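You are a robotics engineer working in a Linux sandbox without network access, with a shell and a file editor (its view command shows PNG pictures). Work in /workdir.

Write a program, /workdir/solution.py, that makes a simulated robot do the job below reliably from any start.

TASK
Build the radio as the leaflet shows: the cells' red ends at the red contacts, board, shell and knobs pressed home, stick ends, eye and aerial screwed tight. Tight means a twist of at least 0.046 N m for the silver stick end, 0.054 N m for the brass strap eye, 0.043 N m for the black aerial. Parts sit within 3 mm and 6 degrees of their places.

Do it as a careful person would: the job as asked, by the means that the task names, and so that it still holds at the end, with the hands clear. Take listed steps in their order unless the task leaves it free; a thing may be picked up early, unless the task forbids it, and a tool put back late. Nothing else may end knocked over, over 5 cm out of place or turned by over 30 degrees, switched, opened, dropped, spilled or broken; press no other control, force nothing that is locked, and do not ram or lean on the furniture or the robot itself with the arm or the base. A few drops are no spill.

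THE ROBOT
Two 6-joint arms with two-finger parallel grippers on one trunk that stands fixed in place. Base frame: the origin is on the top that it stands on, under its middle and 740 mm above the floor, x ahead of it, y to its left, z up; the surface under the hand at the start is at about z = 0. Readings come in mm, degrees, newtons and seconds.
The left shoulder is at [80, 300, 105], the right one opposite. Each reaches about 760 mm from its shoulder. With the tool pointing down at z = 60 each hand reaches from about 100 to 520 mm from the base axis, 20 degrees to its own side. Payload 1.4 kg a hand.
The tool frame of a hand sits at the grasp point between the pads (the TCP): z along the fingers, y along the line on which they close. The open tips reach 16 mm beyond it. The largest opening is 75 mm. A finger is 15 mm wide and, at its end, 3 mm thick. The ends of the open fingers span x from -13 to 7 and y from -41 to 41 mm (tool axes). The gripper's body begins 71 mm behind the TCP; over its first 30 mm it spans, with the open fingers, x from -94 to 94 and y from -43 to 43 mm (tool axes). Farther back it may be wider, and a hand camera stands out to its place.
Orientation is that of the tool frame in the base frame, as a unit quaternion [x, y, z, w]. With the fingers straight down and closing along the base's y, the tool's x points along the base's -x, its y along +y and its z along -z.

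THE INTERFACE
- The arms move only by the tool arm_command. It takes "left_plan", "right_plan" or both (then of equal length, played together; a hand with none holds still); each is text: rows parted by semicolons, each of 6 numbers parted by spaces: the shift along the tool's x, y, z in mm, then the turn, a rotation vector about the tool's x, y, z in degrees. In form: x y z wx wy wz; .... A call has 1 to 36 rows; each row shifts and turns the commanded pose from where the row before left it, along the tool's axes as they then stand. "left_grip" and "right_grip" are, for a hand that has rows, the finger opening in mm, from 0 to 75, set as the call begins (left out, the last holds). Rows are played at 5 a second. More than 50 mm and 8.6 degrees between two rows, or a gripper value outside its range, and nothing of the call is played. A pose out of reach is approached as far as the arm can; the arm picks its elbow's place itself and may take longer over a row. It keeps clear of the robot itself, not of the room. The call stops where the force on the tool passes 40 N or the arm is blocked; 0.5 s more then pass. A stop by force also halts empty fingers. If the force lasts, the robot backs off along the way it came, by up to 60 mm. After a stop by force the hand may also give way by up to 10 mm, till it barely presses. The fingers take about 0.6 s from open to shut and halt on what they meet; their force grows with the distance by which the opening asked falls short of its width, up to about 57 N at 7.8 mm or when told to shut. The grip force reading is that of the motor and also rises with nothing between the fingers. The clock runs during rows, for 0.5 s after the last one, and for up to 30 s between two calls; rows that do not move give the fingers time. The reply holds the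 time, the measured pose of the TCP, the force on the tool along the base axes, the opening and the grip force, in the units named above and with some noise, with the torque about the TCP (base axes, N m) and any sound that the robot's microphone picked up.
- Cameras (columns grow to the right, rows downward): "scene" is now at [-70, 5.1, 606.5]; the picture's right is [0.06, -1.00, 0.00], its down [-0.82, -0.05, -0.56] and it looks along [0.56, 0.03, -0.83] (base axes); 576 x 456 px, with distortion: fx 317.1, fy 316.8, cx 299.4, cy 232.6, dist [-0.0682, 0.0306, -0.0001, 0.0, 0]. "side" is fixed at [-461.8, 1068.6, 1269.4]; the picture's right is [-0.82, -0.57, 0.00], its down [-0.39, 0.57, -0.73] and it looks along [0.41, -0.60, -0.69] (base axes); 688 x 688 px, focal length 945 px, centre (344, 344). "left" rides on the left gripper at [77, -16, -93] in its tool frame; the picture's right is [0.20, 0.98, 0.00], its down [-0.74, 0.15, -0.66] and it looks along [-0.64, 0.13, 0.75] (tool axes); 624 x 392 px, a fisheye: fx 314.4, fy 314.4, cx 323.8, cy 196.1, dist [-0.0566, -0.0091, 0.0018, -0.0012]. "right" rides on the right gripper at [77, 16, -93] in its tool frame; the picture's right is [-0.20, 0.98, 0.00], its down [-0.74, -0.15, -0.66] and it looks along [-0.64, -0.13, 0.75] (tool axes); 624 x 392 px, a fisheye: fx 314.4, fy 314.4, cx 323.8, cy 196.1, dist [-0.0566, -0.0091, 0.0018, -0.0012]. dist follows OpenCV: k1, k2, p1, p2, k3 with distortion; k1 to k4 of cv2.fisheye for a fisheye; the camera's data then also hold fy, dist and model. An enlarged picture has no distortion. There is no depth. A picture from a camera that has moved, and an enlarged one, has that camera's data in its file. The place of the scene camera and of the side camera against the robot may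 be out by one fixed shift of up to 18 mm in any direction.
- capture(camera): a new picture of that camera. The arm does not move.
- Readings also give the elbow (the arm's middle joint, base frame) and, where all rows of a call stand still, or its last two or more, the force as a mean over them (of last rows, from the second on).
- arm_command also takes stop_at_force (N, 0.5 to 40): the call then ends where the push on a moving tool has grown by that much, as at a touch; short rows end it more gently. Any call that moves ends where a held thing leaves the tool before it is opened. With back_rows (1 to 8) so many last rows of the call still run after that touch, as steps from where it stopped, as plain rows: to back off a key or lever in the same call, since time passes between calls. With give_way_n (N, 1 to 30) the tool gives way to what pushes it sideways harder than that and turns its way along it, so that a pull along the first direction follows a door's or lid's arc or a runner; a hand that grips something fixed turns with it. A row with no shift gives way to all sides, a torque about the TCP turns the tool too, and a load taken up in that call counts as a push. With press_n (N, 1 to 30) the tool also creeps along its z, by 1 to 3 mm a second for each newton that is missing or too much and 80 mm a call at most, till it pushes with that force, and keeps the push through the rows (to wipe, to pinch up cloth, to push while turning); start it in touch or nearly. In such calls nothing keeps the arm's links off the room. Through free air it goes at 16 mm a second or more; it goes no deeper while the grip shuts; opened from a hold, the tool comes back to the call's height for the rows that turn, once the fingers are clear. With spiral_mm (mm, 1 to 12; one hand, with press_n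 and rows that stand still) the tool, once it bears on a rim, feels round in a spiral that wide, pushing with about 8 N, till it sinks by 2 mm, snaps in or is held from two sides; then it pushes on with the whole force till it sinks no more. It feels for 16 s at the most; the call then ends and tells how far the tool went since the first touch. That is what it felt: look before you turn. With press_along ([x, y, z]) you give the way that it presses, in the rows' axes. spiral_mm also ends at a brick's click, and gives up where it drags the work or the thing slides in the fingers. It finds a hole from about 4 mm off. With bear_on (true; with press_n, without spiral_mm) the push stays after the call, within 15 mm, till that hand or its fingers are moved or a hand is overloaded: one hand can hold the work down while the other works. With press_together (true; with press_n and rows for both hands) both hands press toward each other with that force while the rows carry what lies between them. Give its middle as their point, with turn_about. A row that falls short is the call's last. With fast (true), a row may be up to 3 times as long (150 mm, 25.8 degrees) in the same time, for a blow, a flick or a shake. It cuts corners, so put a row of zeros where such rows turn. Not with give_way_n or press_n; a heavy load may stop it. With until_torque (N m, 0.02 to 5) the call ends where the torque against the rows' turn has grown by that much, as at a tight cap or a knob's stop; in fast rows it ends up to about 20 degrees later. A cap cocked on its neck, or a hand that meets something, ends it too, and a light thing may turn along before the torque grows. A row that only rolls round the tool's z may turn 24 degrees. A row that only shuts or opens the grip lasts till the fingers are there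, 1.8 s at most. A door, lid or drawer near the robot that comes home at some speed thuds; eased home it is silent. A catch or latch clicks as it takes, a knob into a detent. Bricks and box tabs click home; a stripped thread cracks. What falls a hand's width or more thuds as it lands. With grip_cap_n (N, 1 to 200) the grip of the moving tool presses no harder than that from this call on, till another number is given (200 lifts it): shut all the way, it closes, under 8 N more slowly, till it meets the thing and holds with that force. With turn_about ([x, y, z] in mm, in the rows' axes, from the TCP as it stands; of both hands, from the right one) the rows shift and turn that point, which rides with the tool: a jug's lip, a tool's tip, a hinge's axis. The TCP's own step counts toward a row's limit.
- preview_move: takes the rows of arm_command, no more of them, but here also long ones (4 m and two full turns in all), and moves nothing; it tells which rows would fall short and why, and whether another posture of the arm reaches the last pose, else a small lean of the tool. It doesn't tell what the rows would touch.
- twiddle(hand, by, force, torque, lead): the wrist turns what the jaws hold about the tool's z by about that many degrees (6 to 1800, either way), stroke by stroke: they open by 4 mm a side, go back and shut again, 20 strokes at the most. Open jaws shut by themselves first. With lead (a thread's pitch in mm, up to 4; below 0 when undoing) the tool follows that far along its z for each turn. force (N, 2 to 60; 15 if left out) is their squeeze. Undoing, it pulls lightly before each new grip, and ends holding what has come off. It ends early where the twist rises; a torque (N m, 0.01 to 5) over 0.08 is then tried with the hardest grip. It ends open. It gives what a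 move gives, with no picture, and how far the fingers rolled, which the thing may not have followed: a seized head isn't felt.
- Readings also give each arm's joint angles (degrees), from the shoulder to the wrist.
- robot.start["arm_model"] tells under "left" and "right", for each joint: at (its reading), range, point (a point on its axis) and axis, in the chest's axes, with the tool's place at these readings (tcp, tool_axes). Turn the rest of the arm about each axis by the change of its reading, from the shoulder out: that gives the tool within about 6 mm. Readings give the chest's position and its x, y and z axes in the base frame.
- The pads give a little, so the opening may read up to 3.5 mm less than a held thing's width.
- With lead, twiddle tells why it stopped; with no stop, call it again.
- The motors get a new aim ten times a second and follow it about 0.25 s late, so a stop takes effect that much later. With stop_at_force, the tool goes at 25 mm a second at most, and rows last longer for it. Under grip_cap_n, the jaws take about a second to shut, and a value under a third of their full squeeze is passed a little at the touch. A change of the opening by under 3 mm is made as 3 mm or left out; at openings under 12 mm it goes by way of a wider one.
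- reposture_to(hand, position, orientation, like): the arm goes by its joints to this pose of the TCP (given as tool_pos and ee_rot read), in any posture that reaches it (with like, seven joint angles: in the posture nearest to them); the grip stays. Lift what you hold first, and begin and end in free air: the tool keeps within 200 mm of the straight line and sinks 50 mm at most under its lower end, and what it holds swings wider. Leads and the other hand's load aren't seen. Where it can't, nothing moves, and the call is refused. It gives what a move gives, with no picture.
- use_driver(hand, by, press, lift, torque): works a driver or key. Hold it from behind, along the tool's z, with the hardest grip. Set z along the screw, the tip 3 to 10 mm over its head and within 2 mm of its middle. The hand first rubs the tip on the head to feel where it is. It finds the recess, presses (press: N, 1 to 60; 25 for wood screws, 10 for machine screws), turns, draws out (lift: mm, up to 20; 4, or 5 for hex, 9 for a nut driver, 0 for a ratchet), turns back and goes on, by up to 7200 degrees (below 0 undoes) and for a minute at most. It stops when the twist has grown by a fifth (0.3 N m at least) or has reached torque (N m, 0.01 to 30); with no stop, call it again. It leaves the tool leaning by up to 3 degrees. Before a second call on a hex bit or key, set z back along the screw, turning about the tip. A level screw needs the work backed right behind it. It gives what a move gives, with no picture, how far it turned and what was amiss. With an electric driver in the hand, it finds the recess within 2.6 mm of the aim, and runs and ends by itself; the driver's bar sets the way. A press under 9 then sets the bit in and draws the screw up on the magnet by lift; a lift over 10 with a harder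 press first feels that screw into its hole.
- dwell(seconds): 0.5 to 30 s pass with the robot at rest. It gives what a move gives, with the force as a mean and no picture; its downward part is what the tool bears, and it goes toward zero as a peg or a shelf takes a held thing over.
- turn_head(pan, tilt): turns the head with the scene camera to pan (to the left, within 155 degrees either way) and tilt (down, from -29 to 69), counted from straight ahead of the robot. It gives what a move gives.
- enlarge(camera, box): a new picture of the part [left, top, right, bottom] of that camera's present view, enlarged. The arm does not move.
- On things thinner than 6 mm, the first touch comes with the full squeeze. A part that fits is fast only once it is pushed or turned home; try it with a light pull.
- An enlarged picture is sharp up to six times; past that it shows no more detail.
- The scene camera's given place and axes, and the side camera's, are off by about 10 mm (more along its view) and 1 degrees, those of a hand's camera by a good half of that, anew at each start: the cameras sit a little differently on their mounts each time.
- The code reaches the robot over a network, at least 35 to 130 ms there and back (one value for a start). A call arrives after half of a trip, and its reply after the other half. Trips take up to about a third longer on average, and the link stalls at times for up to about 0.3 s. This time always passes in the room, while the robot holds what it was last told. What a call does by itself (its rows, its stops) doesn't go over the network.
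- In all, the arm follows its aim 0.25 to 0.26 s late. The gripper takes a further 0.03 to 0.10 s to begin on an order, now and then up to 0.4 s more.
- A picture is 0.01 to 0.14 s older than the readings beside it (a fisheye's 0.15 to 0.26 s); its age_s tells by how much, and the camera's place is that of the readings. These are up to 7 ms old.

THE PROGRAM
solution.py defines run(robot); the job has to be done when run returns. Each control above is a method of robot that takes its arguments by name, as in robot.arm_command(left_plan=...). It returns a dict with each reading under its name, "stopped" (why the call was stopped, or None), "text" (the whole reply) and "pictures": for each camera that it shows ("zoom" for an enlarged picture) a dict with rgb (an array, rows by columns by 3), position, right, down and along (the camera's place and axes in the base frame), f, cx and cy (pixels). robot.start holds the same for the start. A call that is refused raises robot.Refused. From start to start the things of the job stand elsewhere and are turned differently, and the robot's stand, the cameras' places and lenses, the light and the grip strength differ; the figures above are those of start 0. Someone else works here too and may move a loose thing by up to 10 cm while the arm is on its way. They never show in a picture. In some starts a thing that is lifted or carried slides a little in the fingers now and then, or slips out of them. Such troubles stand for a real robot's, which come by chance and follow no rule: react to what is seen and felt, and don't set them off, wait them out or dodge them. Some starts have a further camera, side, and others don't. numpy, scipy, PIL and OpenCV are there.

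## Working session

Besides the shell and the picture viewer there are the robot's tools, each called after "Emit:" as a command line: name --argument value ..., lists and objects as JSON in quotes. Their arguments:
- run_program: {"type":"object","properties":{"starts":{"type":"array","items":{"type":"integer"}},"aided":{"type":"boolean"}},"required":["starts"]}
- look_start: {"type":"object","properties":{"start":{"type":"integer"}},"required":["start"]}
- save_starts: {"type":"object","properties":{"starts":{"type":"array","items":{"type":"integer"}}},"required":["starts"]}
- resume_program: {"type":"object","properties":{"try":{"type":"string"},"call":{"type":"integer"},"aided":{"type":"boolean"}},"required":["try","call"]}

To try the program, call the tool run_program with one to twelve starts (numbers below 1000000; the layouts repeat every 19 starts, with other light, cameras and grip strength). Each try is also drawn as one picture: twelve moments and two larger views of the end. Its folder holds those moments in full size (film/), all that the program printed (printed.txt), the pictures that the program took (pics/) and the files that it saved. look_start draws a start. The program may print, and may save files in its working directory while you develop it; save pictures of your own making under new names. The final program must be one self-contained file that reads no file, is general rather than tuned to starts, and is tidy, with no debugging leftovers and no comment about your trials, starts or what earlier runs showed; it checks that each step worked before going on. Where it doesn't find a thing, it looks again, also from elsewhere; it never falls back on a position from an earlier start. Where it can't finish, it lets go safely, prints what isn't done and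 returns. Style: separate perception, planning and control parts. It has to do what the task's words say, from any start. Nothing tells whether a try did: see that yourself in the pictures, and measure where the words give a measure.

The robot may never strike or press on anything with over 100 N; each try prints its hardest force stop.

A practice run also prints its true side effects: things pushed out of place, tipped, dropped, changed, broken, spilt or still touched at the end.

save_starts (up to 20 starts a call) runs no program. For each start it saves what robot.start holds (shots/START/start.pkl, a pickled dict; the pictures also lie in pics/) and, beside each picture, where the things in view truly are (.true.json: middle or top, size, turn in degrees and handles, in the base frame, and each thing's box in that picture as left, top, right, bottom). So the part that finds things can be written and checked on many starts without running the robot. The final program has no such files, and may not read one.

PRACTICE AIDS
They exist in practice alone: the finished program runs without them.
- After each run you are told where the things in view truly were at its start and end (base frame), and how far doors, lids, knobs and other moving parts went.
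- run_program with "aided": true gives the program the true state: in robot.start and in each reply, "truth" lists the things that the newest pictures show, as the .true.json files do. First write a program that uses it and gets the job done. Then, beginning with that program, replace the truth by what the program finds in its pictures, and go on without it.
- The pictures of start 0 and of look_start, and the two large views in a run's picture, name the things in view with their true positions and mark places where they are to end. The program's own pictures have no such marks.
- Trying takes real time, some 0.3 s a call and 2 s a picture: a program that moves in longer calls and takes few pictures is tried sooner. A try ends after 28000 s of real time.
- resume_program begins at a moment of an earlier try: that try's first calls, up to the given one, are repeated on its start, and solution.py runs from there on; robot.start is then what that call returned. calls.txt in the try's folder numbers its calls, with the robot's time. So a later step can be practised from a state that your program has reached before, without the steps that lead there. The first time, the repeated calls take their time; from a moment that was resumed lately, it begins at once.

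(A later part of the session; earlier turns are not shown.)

```bash
cd /workdir; wc -l src/*.py; cat src/k_plan.py
```

```text
   120 src/a_geometry.py
   166 src/b_shape.py
   256 src/c_parts.py
    77 src/d_camera.py
   119 src/e_fit.py
   345 src/f_find.py
   205 src/g_map.py
   111 src/h_arms.py
    86 src/i_calibration.py
   520 src/k_plan.py
   238 src/m_rig.py
   618 src/n_skills.py
    77 src/o_job.py
  2938 total


# ======================================================================
# Planning: room for the hand
# ======================================================================

TIP = 16.0  # how far the fingertips reach past the TCP
# The finger, from its tip back: z, x of its slanted edge, thickness, level of the margin that it needs.
FINGER = [(16, -6, 3, 0), (12, -9, 3.7, 0), (7, -13, 4.5, 0), (1, -18, 5.5, 1), (-9, -27, 7.2, 1), (-19, -35, 11, 2),
          (-30, -45, 15, 2), (-41, -61, 19.5, 2), (-52, -78, 25, 2), (-62, -94, 30, 3)]
# For ever wider margins: the room wanted under the fingertips and under the rest, and the cost of lacking it.
CROWDING = [(1.2, 3.0, np.inf), (1.7, 5.0, 4.0), (2.2, 8.0, 2.0), (2.2, 11.0, 0.7)]
LEAST_JOINT_MARGIN = 3.5


@functools.lru_cache(maxsize=256)
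def hand_points(arm, narrowest, widest):
    """Points on the hand, in the tool's frame, while it opens from one width to another, and their margin levels."""
    rows = []
    for z, back, thickness, level in FINGER:
        pitch = 4 + 4 * level + 4 * (level > 1)
        outer = widest / 2 + thickness
        for x in np.linspace(back, 7, int(np.ceil((7 - back) / pitch)) + 1):
            for y in np.linspace(narrowest / 2 + 1, outer, int(np.ceil((outer - narrowest / 2 - 1) / pitch)) + 1):
                rows += [(x, y, z, level), (x, -y, z, level)]
    rows += [(x, y, z, 3) for x in np.linspace(-94, 10, 6) for y in (-43, -15, 15, 43) for z in (-71, -105)]
    rows += [(x, arm.sign * y, z, 3) for x, z in [(35, -100), (62, -90), (78, -80), (94, -95)] for y in (3, 29)]
    rows += [(-44 + x, y, -145, 4) for x, y, _ in 35 * circle(6)]
    rows = np.array(rows)
    return rows[:, :3], rows[:, 3].astype(int)


def crowding(heights, tools, points, levels):
    """For each pose of the tool, a cost for how near its points come to other things; infinite if they touch."""
    world = points @ tools[:, :3, :3].swapaxes(1, 2) + tools[:, None, :3, 3]
    cost = np.zeros(len(tools))
    suspects = np.arange(len(tools))
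    for wider, (under_tips, under_rest, price) in reversed(list(enumerate(CROWDING))):
        room = world[suspects, :, 2] - heights.height(world[suspects], levels + wider)
        suspects = suspects[(room < np.where(levels == 0, under_tips, under_rest)).any(axis=1)]
        cost[suspects] += price
    return cost


def distance_to_line(points, a, b):
    along = np.clip(((points - a) * (b - a)).sum(axis=-1) / ((b - a) ** 2).sum(axis=-1), 0, 1)
    return norm(points - a - along[..., None] * (b - a))


def room_to_itself(arm, q, opening):
    """Roughly the room that the robot, by its own readings, has between the hand and the arms' feet, upper arm and mast."""
    ideal = Arm(arm.side)
    (shoulder, elbow, wrist, palm), _, T = ideal.chain(q - arm.sag(q))
    tips, housing, camera = ((T @ np.r_[point, 1])[..., :3] for point in [(0, 0, 0), (-42, 0, -63), (80, 18 * arm.sign, -95)])
    own, other, spread = ideal.base, ideal.base * (1, -1, 1), T[:, :3, 1] * np.reshape(opening / 2 + 2, (-1, 1))
    balls = [(tips, 12), (tips + spread, 4), (tips - spread, 4), (housing, 64), (camera, 14), (palm, 40), (wrist, 56)]
    body = [(own, own + 90 * Z, 72), (shoulder, elbow, 40), (other, other + 150 * Z, 53),
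            (0 * Z, 28 * Z, 59), (90 * Z, 600 * Z - 80 * X, 22)]
    pairs = [*itertools.product(balls, body), ((camera, 14), (own - (0, 65, 10), own + (0, 65, -10), 83))]
    return np.min([distance_to_line(centre, a, b) - radius - girth for (centre, radius), (a, b, girth) in pairs], axis=0)


def strain(arm, q, opening=20):
    """A cost for postures near the ends of the joints' ranges or near the robot itself; infinite if past them."""
    cost = np.full(len(q), np.inf)
    margin = joint_margin(q)
    fine = margin > LEAST_JOINT_MARGIN
    room = room_to_itself(arm, q[fine], np.broadcast_to(opening, len(q))[fine])
    cost[fine] = ((np.maximum(12 - margin[fine], 0) / 6) ** 2 + (np.maximum(55 - q[fine, 2], 0) / 10) ** 2
                  + np.where(room > 0, (np.maximum(25 - room, 0) / 8) ** 2, np.inf))
    return cost


def links_touch(arm, q, heights, level=4):
    """For each posture: does the elbow, forearm or wrist come too near to anything?"""
    (_, elbow, wrist, palm), _, _ = arm.chain(q)
    centres = np.stack([elbow, (elbow + wrist) / 2, wrist, palm], axis=1)
    points = centres[:, :, None] + 43 * circle(8) - 35 * Z
    return (points[..., 2] < heights.height(points, level)).any(axis=(1, 2))


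# ======================================================================
# Planning: grasps, and the legs by which a part gets to its seat
# ======================================================================

HOVER = 45.0       # the hand looks at a part from so far back
LIFT = 22.0        # a held part is lifted and lowered straight over this height
TAKE_GAP = 5.0     # room between each finger and the part before they close
RELEASE_GAP = 2.5  # the same after they have let go
LEAN = 10.0        # a steeply held part is set down leaning by so much, and settles
LEG_COST = 14.0
LEAST_STROKE = 50  # an arm that can turn a part by less at a time is not given a thread


@dataclass(eq=False)
class Grasp:
    T: np.ndarray  # the tool's pose in the part's frame
    width: float
    cost: float
    gap: float = TAKE_GAP


@dataclass
class Leg:
    """One carry of a part, from where it lies to a place on the table or to its seat."""
    arm: Arm
    grasp: Grasp
    take: np.ndarray  # the tool's poses at both ends
    put: np.ndarray
    last: bool
    cost: float


def pinching(tips, across, along):
    """The pose of the tool that has its fingertips at this point."""
    return pose(tips - TIP * along, np.c_[np.cross(across, along), across, along])


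@functools.lru_cache(maxsize=None)
def grasps_of(kind):
    """The grasps on a part's holds, by the fingers' slant against its own down and their share of the hold's depth."""
    upright = [(0, 1), (0, 0.6), (15, 0.7), (30, 0.4)]
    steep = [(slant, share) for slant in (45, 52, 135, 142) for share in (0, 0.4)]
    lying = [(90, 1), (90, 0.6), (72, 0.6), (108, 0.6)]
    ways = lying + steep + [(58, 0.3), (122, 0.3)] if kind is CELL else upright
    if kind is not CELL and len(kind.rests) > 1:
        ways = ways + steep + lying + [(180, 0.6)]
    grasps = []
    for hold, (slant, share) in itertools.product(kind.holds, ways):
        across = X if hold.closing is None else np.array(hold.closing)
        for side, way in itertools.product((1, -1) if kind.spins == 1 else (1,), (1, -1) if slant % 180 else (1,)):
            along = turn(way * slant * across) @ -Z
            T = pinching(hold.centre + share * hold.depth * along, side * across, along)
            grasps.append(Grasp(T, hold.width, 2.5 * (1 - share) + hold.width / 50))
    return grasps


def under_pad(points, T):
    """For each point: is it well between the pads of a tool at pose T?"""
    x, _, z = apply(inverse(T), points).T
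    return (z < TIP - 1.2) & (x < 6) & (x > 0.8 * (z - TIP) - 5)


@functools.lru_cache(maxsize=None)
def makeshift_grasps(kind, axis, sign):
    """Ways to pinch the body of a part that lies with this axis up or down: shallow, askew, off its middle, or by its ends."""
    length, width, low, high = kind.body
    up, half, centre = sign * np.eye(3)[axis], np.array([length, width, high - low]) / 2, (low + high) / 2 * Z
    neck = norm(kind.corners[kind.corners[:, 2] > high + 1, :2]).max(initial=-np.inf)
    grasps = []
    for across in [way for way in ((X, Y, Z) if kind.spins else (X, Z)) if not way @ up and half @ way < 33]:
        face = np.array(list(itertools.product(*(np.arange(-int(h), h + 0.1) for h in half * (1 - across)))))
        on_a_line = not kind.spins and across is X
        face = face if kind.spins else face[norm(face[:, :2]) <= (0 if on_a_line else half[0] - 1)]
        deepest = max(-4.2, 1.8 - half[axis], neck + 1 if across is Z else -np.inf)
        heights = deepest + np.array([0, 0.15, 0.33, 0.67, 1]) * max(0, half[axis] - 4 - deepest)
        for tilt, share, height in itertools.product((0, -12, 12, -24, 24, -35, 35, -43, 43), np.linspace(-0.9, 0.9, 7), heights):
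            tips = share * half * np.cross(up, across) + (height + 6.5 * abs(np.sin(np.radians(tilt)))) * up
            for side, roll in itertools.product((1, -1), (0, -10, 10) if on_a_line else (0,)):
                T = pose(R=rot_z(roll)) @ pinching(centre + tips, side * across, turn(tilt * across) @ -up)
                touched = face[under_pad(centre + face, T)]
                overlap = len(touched) if on_a_line else len(touched) ** 0.5
                if overlap > 3.5:
                    cost = 6 + (14 / overlap) ** 2 + (norm(touched.mean(axis=0)) / 10) ** 2
                    grasps += [Grasp(T, 2 * half @ across, cost), Grasp(T, 2 * half @ across, cost + 5, RELEASE_GAP)]
    return grasps


def twins(kind, T):
    """The poses that are the same as T to the fingers."""
    if kind.spins:
        spins = np.arange(0, 360, 360 / kind.spins)
    elif abs(T[2, 2]) > 0.8:
        spins = heading(T[0, :3]) + np.arange(0, 360, 15)
    else:
        spins = heading(T[2, :3]) + np.array([90, 270])
    return [T @ pose(R=rot_z(spin)) for spin in spins]


def leaned(tools, grasps, kind):
    """The tool's poses for setting down, turned toward upright where they are steep."""
    tools = tools.copy()
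    if kind is not AERIAL:
        for k in np.flatnonzero(tools[:, 2, 2] > -np.cos(np.radians(40))):
            tools[k] = tools[k] @ leaning_step(kind, grasps[k], np.sign(tools[k, 2, 0]))
            tools[k, 2, 3] += np.sin(np.radians(LEAN)) * grasps[k].width / 2
    return tools


@functools.lru_cache(maxsize=None)
def leaning_step(kind, grasp, way):
    middle = pose(apply(inverse(grasp.T), kind.middle))
    return middle @ pose(R=rot_y(-way * LEAN)) @ inverse(middle)


class Access:
    """What it costs each arm to take or put a part at each of some places with each grasp.

    prices lists (arm, pose of the tool, extra cost) for poses that are to be shunned or preferred.
    """

    def __init__(self, arms, kind, places, heights, purpose, prices=(), grasps=None):
        grasps = np.array(grasps or grasps_of(kind))
        alike = [(owner, twin) for owner, T in enumerate(places) for twin in twins(kind, T)]
        owners = np.array([owner for owner, _ in alike], int)
        tools = np.reshape([twin for _, twin in alike], (-1, 1, 4, 4)) @ np.array([grasp.T for grasp in grasps])
        steepest = {'take': 50, 'put': 60, 'seat': 21 if kind.fastening == 'set' else 17 if kind is AERIAL else 5}[purpose]
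        twin, grasp = np.nonzero((tools[..., 2, 2] < -np.cos(np.radians(steepest))) & (np.abs(tools[..., 2, 1]) < 0.33))
        tools = leaned(tools[twin, grasp], grasps[grasp], kind) if purpose == 'put' else tools[twin, grasp]
        self.costs = np.full((len(places), len(arms), len(grasps)), np.inf)
        self.tools = np.zeros(self.costs.shape + (4, 4))
        for a, arm in enumerate(arms):
            costs = self._costs(kind, arm, tools, grasps[grasp], heights, purpose, prices)
            if purpose == 'seat' and kind.fastening == 'screw':
                stroke = 2 * len(screwing_stroke(arm, kind, places[0], heights))
                costs += THREAD_TURN / stroke if stroke >= LEAST_STROKE else np.inf
            order = np.argsort(-costs)
            self.costs[owners[twin[order]], a, grasp[order]] = costs[order]
            self.tools[owners[twin[order]], a, grasp[order]] = tools[order]

    @staticmethod
    def _costs(kind, arm, tools, grasps, heights, purpose, prices):
        q = arm.backward(tools)
        tilt = np.degrees(np.arccos(np.clip(-tools[:, 2, 2], -1, 1)))
        spans = np.array([(grasp.width, grasp.gap if purpose == 'take' else RELEASE_GAP) for grasp in grasps]).reshape(-1, 2)
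        costs = strain(arm, q, spans @ (1, 2)) + (tilt / (6 if purpose == 'seat' else 25)) ** 2 + 8 * np.abs(tools[:, 2, 1])
        costs += (q[:, 5] / 100) ** 2 * (4 if purpose == 'seat' and kind.fastening == 'screw' else 0.5)
        hovers = poses(tools[:, :3, 3] - HOVER * tools[:, :3, 2], tools[:, :3, :3])
        lifted = poses(tools[:, :3, 3] + (LIFT + (kind.entry + kind.skirt) * (purpose == 'seat')) * Z, tools[:, :3, :3])
        costs += 0.5 * strain(arm, arm.backward(hovers)) + 0.5 * strain(arm, arm.backward(lifted))
        for other, T, price in prices:
            alike = np.einsum('nij,ij->n', tools[:, :3, :3], T[:3, :3]) > 1 + 2 * np.cos(np.radians(10))
            costs += price * (alike & (norm(tools[:, :3, 3] - T[:3, 3]) < 12) & (other is arm))
        costs[np.isnan(costs)] = np.inf
        for ends in (tools, hovers):
            fine = np.flatnonzero(costs < np.inf)
            costs[fine[links_touch(arm, arm.backward(ends[fine]), heights)]] = np.inf
        raised = poses(tools[:, :3, 3] + kind.spare * Z * (purpose == 'seat'), tools[:, :3, :3])
        for width, gap in np.unique(spans, axis=0):
            chosen = np.flatnonzero((spans == (width, gap)).all(axis=1) & (costs < np.inf))
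            points = hand_points(arm, width, width + 2 * gap)
            costs[chosen] += crowding(heights, raised[chosen], *points)
            chosen = chosen[costs[chosen] < np.inf]
            costs[chosen] += 0.5 * crowding(heights, hovers[chosen], *points)
        return costs


def free_spots(kind, bench, heights, count=26):
    """Level, empty spots on the mat and the table before it, spread over where the hands work best."""
    spots = np.array([(x, y, 0) for x in range(130, 480, 10) for y in range(-340, 480, 10)], float)
    spots[:, 2] = heights.floor(spots)
    flat = {AERIAL: 12, FRONT: 45}.get(kind, kind.radius + 4)
    around = spots[:, None] + np.vstack([r * circle(int(r / 2) + 6) for r in np.linspace(0, flat, int(flat / 8) + 2)])
    level = (heights.floor(around) > spots[:, 2:] - 0.5).all(axis=1) & (spots[:, 2] < MAT_TOP + 0.5)
    spots = spots[level & (heights.height(around, 3) < spots[:, 2:] + 0.5).all(axis=1)]
    openness = (heights.height(spots[:, None] + np.vstack([r * circle(12) for r in (30, 60, 90)]), 4) < 15).mean(axis=1)
    reach = np.sort([np.abs(norm(spots - arm.base) - 310) for arm in bench.arms], axis=0)
    merit = 3 * openness - reach[0] / 100 - np.minimum(reach[1], 200) / 150 + (spots[:, 2] > 0)
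    for point in bench.reserved:
        merit[norm(spots - point) < 150] = -np.inf
    chosen = []
    while len(chosen) < count and np.isfinite(merit).any():
        chosen.append(spots[merit.argmax()])
        merit[norm(spots - chosen[-1]) < 42] = -np.inf
    return chosen


def resting_places(kind, turns, bench, heights):
    """Poses in which a part, turned in one of these ways, has room on the table."""
    spots, places = free_spots(kind, bench, heights), []
    for R in turns:
        T = standing(kind, R, 0 * Z)
        footprint = apply(T, kind.shape.edges[::3, :3])
        places += [shifted(T, spot) for spot in spots if heights.height(spot + footprint, 2).max() < spot[2] + 0.5]
    return places


def stopovers(kind, T, seating, bench, heights, prices):
    """Places on the table for a part that is now at pose T, and the cost of the way on from each.

    seating holds what it costs to seat the part with each arm and grasp.
    """
    rests = kind.rests[:1] if kind is CELL or T[2, 2] > 0.8 else kind.rests
    turns = [rot_z(yaw) @ turn_onto(up, Z) for up in rests if up[2] > -0.5 and (kind.spins or not up[1])
             for yaw in np.arange(0, 360 if up[2] < 0.5 else 360 / kind.spins if kind.spins else 20, 20)]
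    places = resting_places(kind, turns, bench, heights)
    takes = Access(bench.arms, kind, places, heights, 'take', prices).costs + [grasp.cost for grasp in grasps_of(kind)]
    puts, onward = Access(bench.arms, kind, places, heights, 'put', prices), seating
    for _ in range(3):
        from_place = LEG_COST + (takes + onward).min(axis=(1, 2))
        onward = np.minimum(seating, (puts.costs + from_place[:, None, None]).min(axis=0, initial=np.inf))
    return places, puts, from_place


def makeshift_takes(part, bench, heights, prices):
    """The few best makeshift grasps on a part as it lies, and the Access to it by them."""
    upward = part.T[2, :3]
    axis = np.abs(upward).argmax() if part.kind.spins else 2 if abs(upward[2]) > 0.8 else 1
    grasps = makeshift_grasps(part.kind, axis, np.sign(upward[axis]) if part.kind.spins or axis == 2 else 1)
    grasps = grasps + grasps_of(part.kind)[:1]
    costs = Access(bench.arms, part.kind, [part.T], heights, 'take', prices, grasps).costs[0].min(axis=0)
    grasps = [grasps[k] for k in np.argsort(costs + [grasp.cost for grasp in grasps])[:10]]
    return grasps, Access(bench.arms, part.kind, [part.T], heights, 'take', prices, grasps)


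def plan_leg(part, seat, bench, prices, aside=False):
    """The first leg of the cheapest way to the seat, or None. If aside is true, it has to end on the table."""
    arms, kind, heights = bench.arms, part.kind, bench.heights(part)

    def cheapest(grasps, source, goal, onward, last=False):
        totals = source.costs + [grasp.cost for grasp in grasps] + goal.costs + np.reshape(onward, (-1, 1, 1))
        if not part.sure:
            totals += 6 * (np.abs(source.tools[..., :3, 2] @ part.T[:3, 2]) < 0.5)
        if totals.min(initial=np.inf) == np.inf:
            return []
        place, a, g = np.unravel_index(totals.argmin(), totals.shape)
        return [Leg(arms[a], grasps[g], source.tools[0, a, g], goal.tools[place, a, g], last, totals.min())]

    source, goal = Access(arms, kind, [part.T], heights, 'take', prices), Access(arms, kind, [seat], heights, 'seat', prices)
    legs = [] if aside else cheapest(grasps_of(kind), source, goal, 0, last=True)
    if legs and legs[0].cost < LEG_COST + 3 + source.costs.min() + goal.costs.min():
        return legs[0]
    places, puts, onward = stopovers(kind, part.T, goal.costs[0], bench, heights, prices)
    legs += cheapest(grasps_of(kind), source, puts, onward)
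    if not legs or source.costs.min() > 15:
        grasps, source = makeshift_takes(part, bench, heights, prices)
        legs += cheapest(grasps, source, Access(arms, kind, places, heights, 'put', prices, grasps), onward)
    return min(legs, key=lambda leg: leg.cost, default=None)


def obstacle_to(part, bench, prices):
    """The nearest loose neighbour without which a hand could take hold of the part, or None."""
    distances = {other: norm(other.T[:3, 3] - part.T[:3, 3]) - other.kind.radius
                 for other in bench.placed(part) if other.seat is None}
    neighbours = sorted((other for other in distances if distances[other] < 110), key=distances.get)
    for count, other in enumerate(neighbours, 1):
        heights = bench.heights(part, *neighbours[:count])
        if makeshift_takes(part, bench, heights, prices)[1].costs.min() < np.inf:
            return other


def plan_put(kind, T, arm, grasp, seat, bench, prices):
    """The tool's pose for setting down a part that is held at pose T, where it can best be taken again."""
    heights = bench.heights()
    seating = Access(bench.arms, kind, [seat], heights, 'seat', prices).costs[0]
    places, _, onward = stopovers(kind, T, seating, bench, heights, prices)
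    puts = Access([arm], kind, places, heights, 'put', prices, [grasp])
    totals = puts.costs[:, 0, 0] + np.minimum(onward, 20 * LEG_COST)
    if totals.min(initial=np.inf) == np.inf:
        places = resting_places(kind, [rot_z(yaw) @ T[:3, :3] for yaw in range(0, 360, 30)], bench, heights)
        puts = Access([arm], kind, [shifted(place, 3 * Z) for place in places], heights, 'put', prices, [grasp])
        totals = puts.costs[:, 0, 0]
    if totals.min(initial=np.inf) == np.inf:
        raise Setback(f'the {kind.name} cannot be set down as it is held')
    return puts.tools[totals.argmin(), 0, 0]


def plan_push(postures, point, heights):
    """The arm and the tool's pose for pressing on a point with shut fingertips, given the arms' present postures."""
    tools = np.array([pose(point + TIP * Z, rot_z(yaw) @ DOWN) for yaw in range(0, 360, 15)])
    options = []
    for arm, now in postures.items():
        q = arm.backward(tools)
        costs = strain(arm, q) + strain(arm, arm.backward(tools + LIFT * UPWARD))
        costs += crowding(heights, tools + 3 * UPWARD, *hand_points(arm, 0, 0)) + np.nan_to_num(norm(q - now)) / 40
        options += [(cost, arm, tool) for cost, tool in zip(costs, tools) if cost < np.inf]
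    if not options:
        raise Setback('no hand can press there')
    return min(options, key=lambda option: option[0])[1:]


def has_entered(kind, height, catches):
    """Is a part that has been pushed down to this height over its seat inside its guides?

    A thread's lead-in is so short that a height in doubt counts only against one at which the part was caught.
    """
    if kind.fastening != 'screw':
        return height < (kind.entry + kind.stop) / 2
    return height < kind.stop + 0.7 or any(abs(place[2] + kind.stop - height) < 1.6 for _, place, _ in catches)


def next_aim(kind, catches, ray):
    """Where the mouth of a part's guides most likely lies, against where it is seen along this ray.

    For each time that the part seemed caught, catches holds where it was aimed and where it was then seen, both
    against the mouth, and a level vector toward its higher side, in degrees. A held part tends to look farther
    off than it is, and a wrong height at the touch tells by how much.
    """
    ahead = unit(ray * (1, 1, 0))
    if not catches:
        return 0.7 * ahead
    aims, places, raised = np.swapaxes(catches, 0, 1)
    if kind.fastening == 'screw' and np.ptp(places[:, 2]) > 3.4:
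        return np.r_[places[places[:, 2].argmin(), :2], places[:, 2].max()]
    level = norm(raised) < 2.5
    height = np.clip(np.median(places[level, 2]), -3, 3) if level.any() else 0
    centre = 0.3 * ahead + 0.8 * height * ray / ray[2] - 0.7 * unit(raised[~level]).sum(axis=0)
    grid = centre + [(x, y, 0) for x, y in itertools.product(np.arange(-3, 3.1, 0.25), repeat=2)]
    chances = (1 + (norm(grid - centre) / 1.3) ** 2) ** -3
    for place in [*aims, *places]:
        chances *= 1 - 0.75 * np.exp(-(norm((grid - place)[:, :2]) / 0.9) ** 4)
    return grid[((norm(grid[:, None] - grid) < 0.8) @ chances).argmax()]


# ======================================================================
# Planning: paths
# ======================================================================

def between(a, b, pitch=3.0):
    """Postures from a to b, evenly in the joints."""
    return np.linspace(a, b, int(np.abs(b - a).max() / pitch) + 2)


def straight(A, B, pitch=8.0):
    """Poses of the tool on the straight way from A to B."""
    step = step_between(A, B)
    count = int(max(norm(step[:3]) / pitch, norm(step[3:]) / 4)) + 1
    return np.array([stepped(A, step * k / count) for k in range(count + 1)])


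def rising(arm, T, height):
    """Postures that take the tool straight up from T, tilting outward only as far as the arm's reach asks."""
    postures, tilts = [arm.backward(T)], np.arange(0, 70, 1.5)
    pitch_axis = rot_z(arm.sign * postures[0][0]) @ Y
    turns = np.array([turn(-tilt * pitch_axis) for tilt in tilts]) @ T[:3, :3]
    least = min(LEAST_JOINT_MARGIN, joint_margin(postures[0]) - 0.5)
    for z in np.arange(T[2, 3] + 10, height + 10, 10):
        q = arm.backward(poses(np.tile([*T[:2, 3], z], (len(turns), 1)), turns))
        fine = np.flatnonzero((joint_margin(q) >= least) & (q[:, 2] > min(30, postures[0][2])))
        if not len(fine):
            break
        postures.append(q[fine[0]])
        turns = turns[fine[0]:]
    return np.array(postures)


def plan_route(arm, start, goal, heights, opening, load=None):
    """Stretches of postures from one pose of the tool to another, no higher than is needed; None if there is no way.

    load holds points of a held part, in the tool's frame.
    """
    points, levels = hand_points(arm, round(opening), round(opening))
    if load is not None:
        points, levels = np.vstack([points, load]), np.r_[levels, np.ones(len(load), int)]
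    ends = np.array([start, goal])
    at_ends = crowding(heights, ends, points, levels).max()
    level = next((k for k in (4, 3, 2, 1) if not links_touch(arm, arm.backward(ends), heights, k).any()), 0)

    def cost_of(up, across, down):
        everything = np.vstack([up, across, down])
        room = room_to_itself(arm, everything, opening)
        if links_touch(arm, everything, heights, level).any() or room.min() < min(5, room[0] - 1, room[-1] - 1):
            return np.inf
        tools = arm.forward(across)
        away = np.minimum(norm(tools[:, :3, 3] - start[:3, 3]), norm(tools[:, :3, 3] - goal[:3, 3]))
        tools[:, 2, 3] -= np.clip(away / 3 - 2, 0, 8)
        far = crowding(heights, tools[away > 30], points, np.maximum(levels, 2)).max(initial=0)
        near = crowding(heights, tools[(away > 4) & (away <= 30)], points, levels).max(initial=0)
        return max(far, near - min(at_ends, 7))

    def ways():
        for via, height in itertools.product([None, (0, 95, 65, 90), (15, 70, 45, 90)], (0, 70, 90, 110, 130, 155, 185, 220)):
            yield via, height, 0, float(bool(via))
        draws = np.random.default_rng(0)
        for _ in range(80):
            yield tuple(draws.uniform((-25, 50, 10, 70), (30, 120, 80, 110))), draws.uniform(0, 200), draws.normal(0, 30), 8.0

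    best = (np.inf, None)
    for via, height, swerve, price in ways():
        if best[0] <= price:
            break
        up, down = rising(arm, start, height), rising(arm, goal, height)[::-1]
        halfway = (up[-1] + down[0]) / 2
        stops = [up[-1], np.r_[halfway[0] + swerve, via, halfway[5]], down[0]] if via else [up[-1], down[0]]
        across = np.vstack([between(a, b, 1.5) for a, b in zip(stops, stops[1:])])
        cost = cost_of(up, across, down) + price
        if cost < best[0]:
            best = (cost, [stretch for stretch in (up, across, down) if len(stretch) > 1])
    return best[1]


def circling(arm, T, axis, heights, opening):
    """The postures, two degrees apart, through which the tool can turn clockwise about an upright axis.

    Returns them with the index of the one at pose T.
    """
    spins = np.arange(-240, 241, 2)
    tools = pose(axis) @ poses(np.zeros((len(spins), 3)), turns_about(2, -spins)) @ pose(-axis) @ T
    q, here = arm.backward(tools), len(spins) // 2
    fine = strain(arm, q) < np.inf
    fine[fine] = ~links_touch(arm, q[fine], heights)
    fine[fine] = crowding(heights, tools[fine] + 1.5 * UPWARD, *hand_points(arm, opening, opening)) < np.inf
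    fine[here] = True
    blocked = np.r_[-1, np.flatnonzero(~fine), len(spins)]
    first, end = blocked[blocked < here].max() + 1, blocked[blocked > here].min()
    return q[first:end], here - first


def screwing_stroke(arm, kind, T, heights):
    """The postures of the longest clockwise turn that the upright tool can give a part at pose T."""
    hold = kind.holds[0]
    point = T[:3, 3] + (hold.centre[2] - hold.depth / 2 + TIP) * Z
    tools = np.array([pose(point, rot_z(yaw) @ DOWN) for yaw in range(0, 360, 60)])
    tools = tools[strain(arm, arm.backward(tools)) < np.inf]
    strokes = [circling(arm, tool, point, heights, hold.width + 2 * TAKE_GAP)[0] for tool in tools]
    return max(strokes, key=len, default=np.zeros((0, 6)))


def viewing_postures(arm, mount, point, distances, heights, count=300):
    """Clear postures of many kinds from which the hand's camera sees a point, from within these distances."""
    draws = np.random.default_rng(0).uniform([-40, -40, 45, 0, 45, -112], [120, 50, 140, 82, 135, 112], (60000, 6))
    tools = arm.forward(draws)
    sight = np.linalg.solve(tools, np.r_[point, 1][:, None])[:, :3, 0] - mount[:3, 3]
    seen = ((unit(sight) @ unit([-0.3, -0.1 * arm.sign, 1]) > np.cos(np.radians(14))) & (norm(sight) > distances[0])
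            & ((tools[:, :3, :3] @ unit(sight)[..., None])[:, 2, 0] < -0.5) & (norm(sight) < distances[1])
            & (tools[:, 2, 3] > 135))
    q = draws[seen]
    q = q[(strain(arm, q) < 2) & ~links_touch(arm, q, heights)]
    points, levels = hand_points(arm, 75, 75)
    return q[crowding(heights, arm.forward(q) - 105 * UPWARD, points, levels + 3) < np.inf][:count]
```

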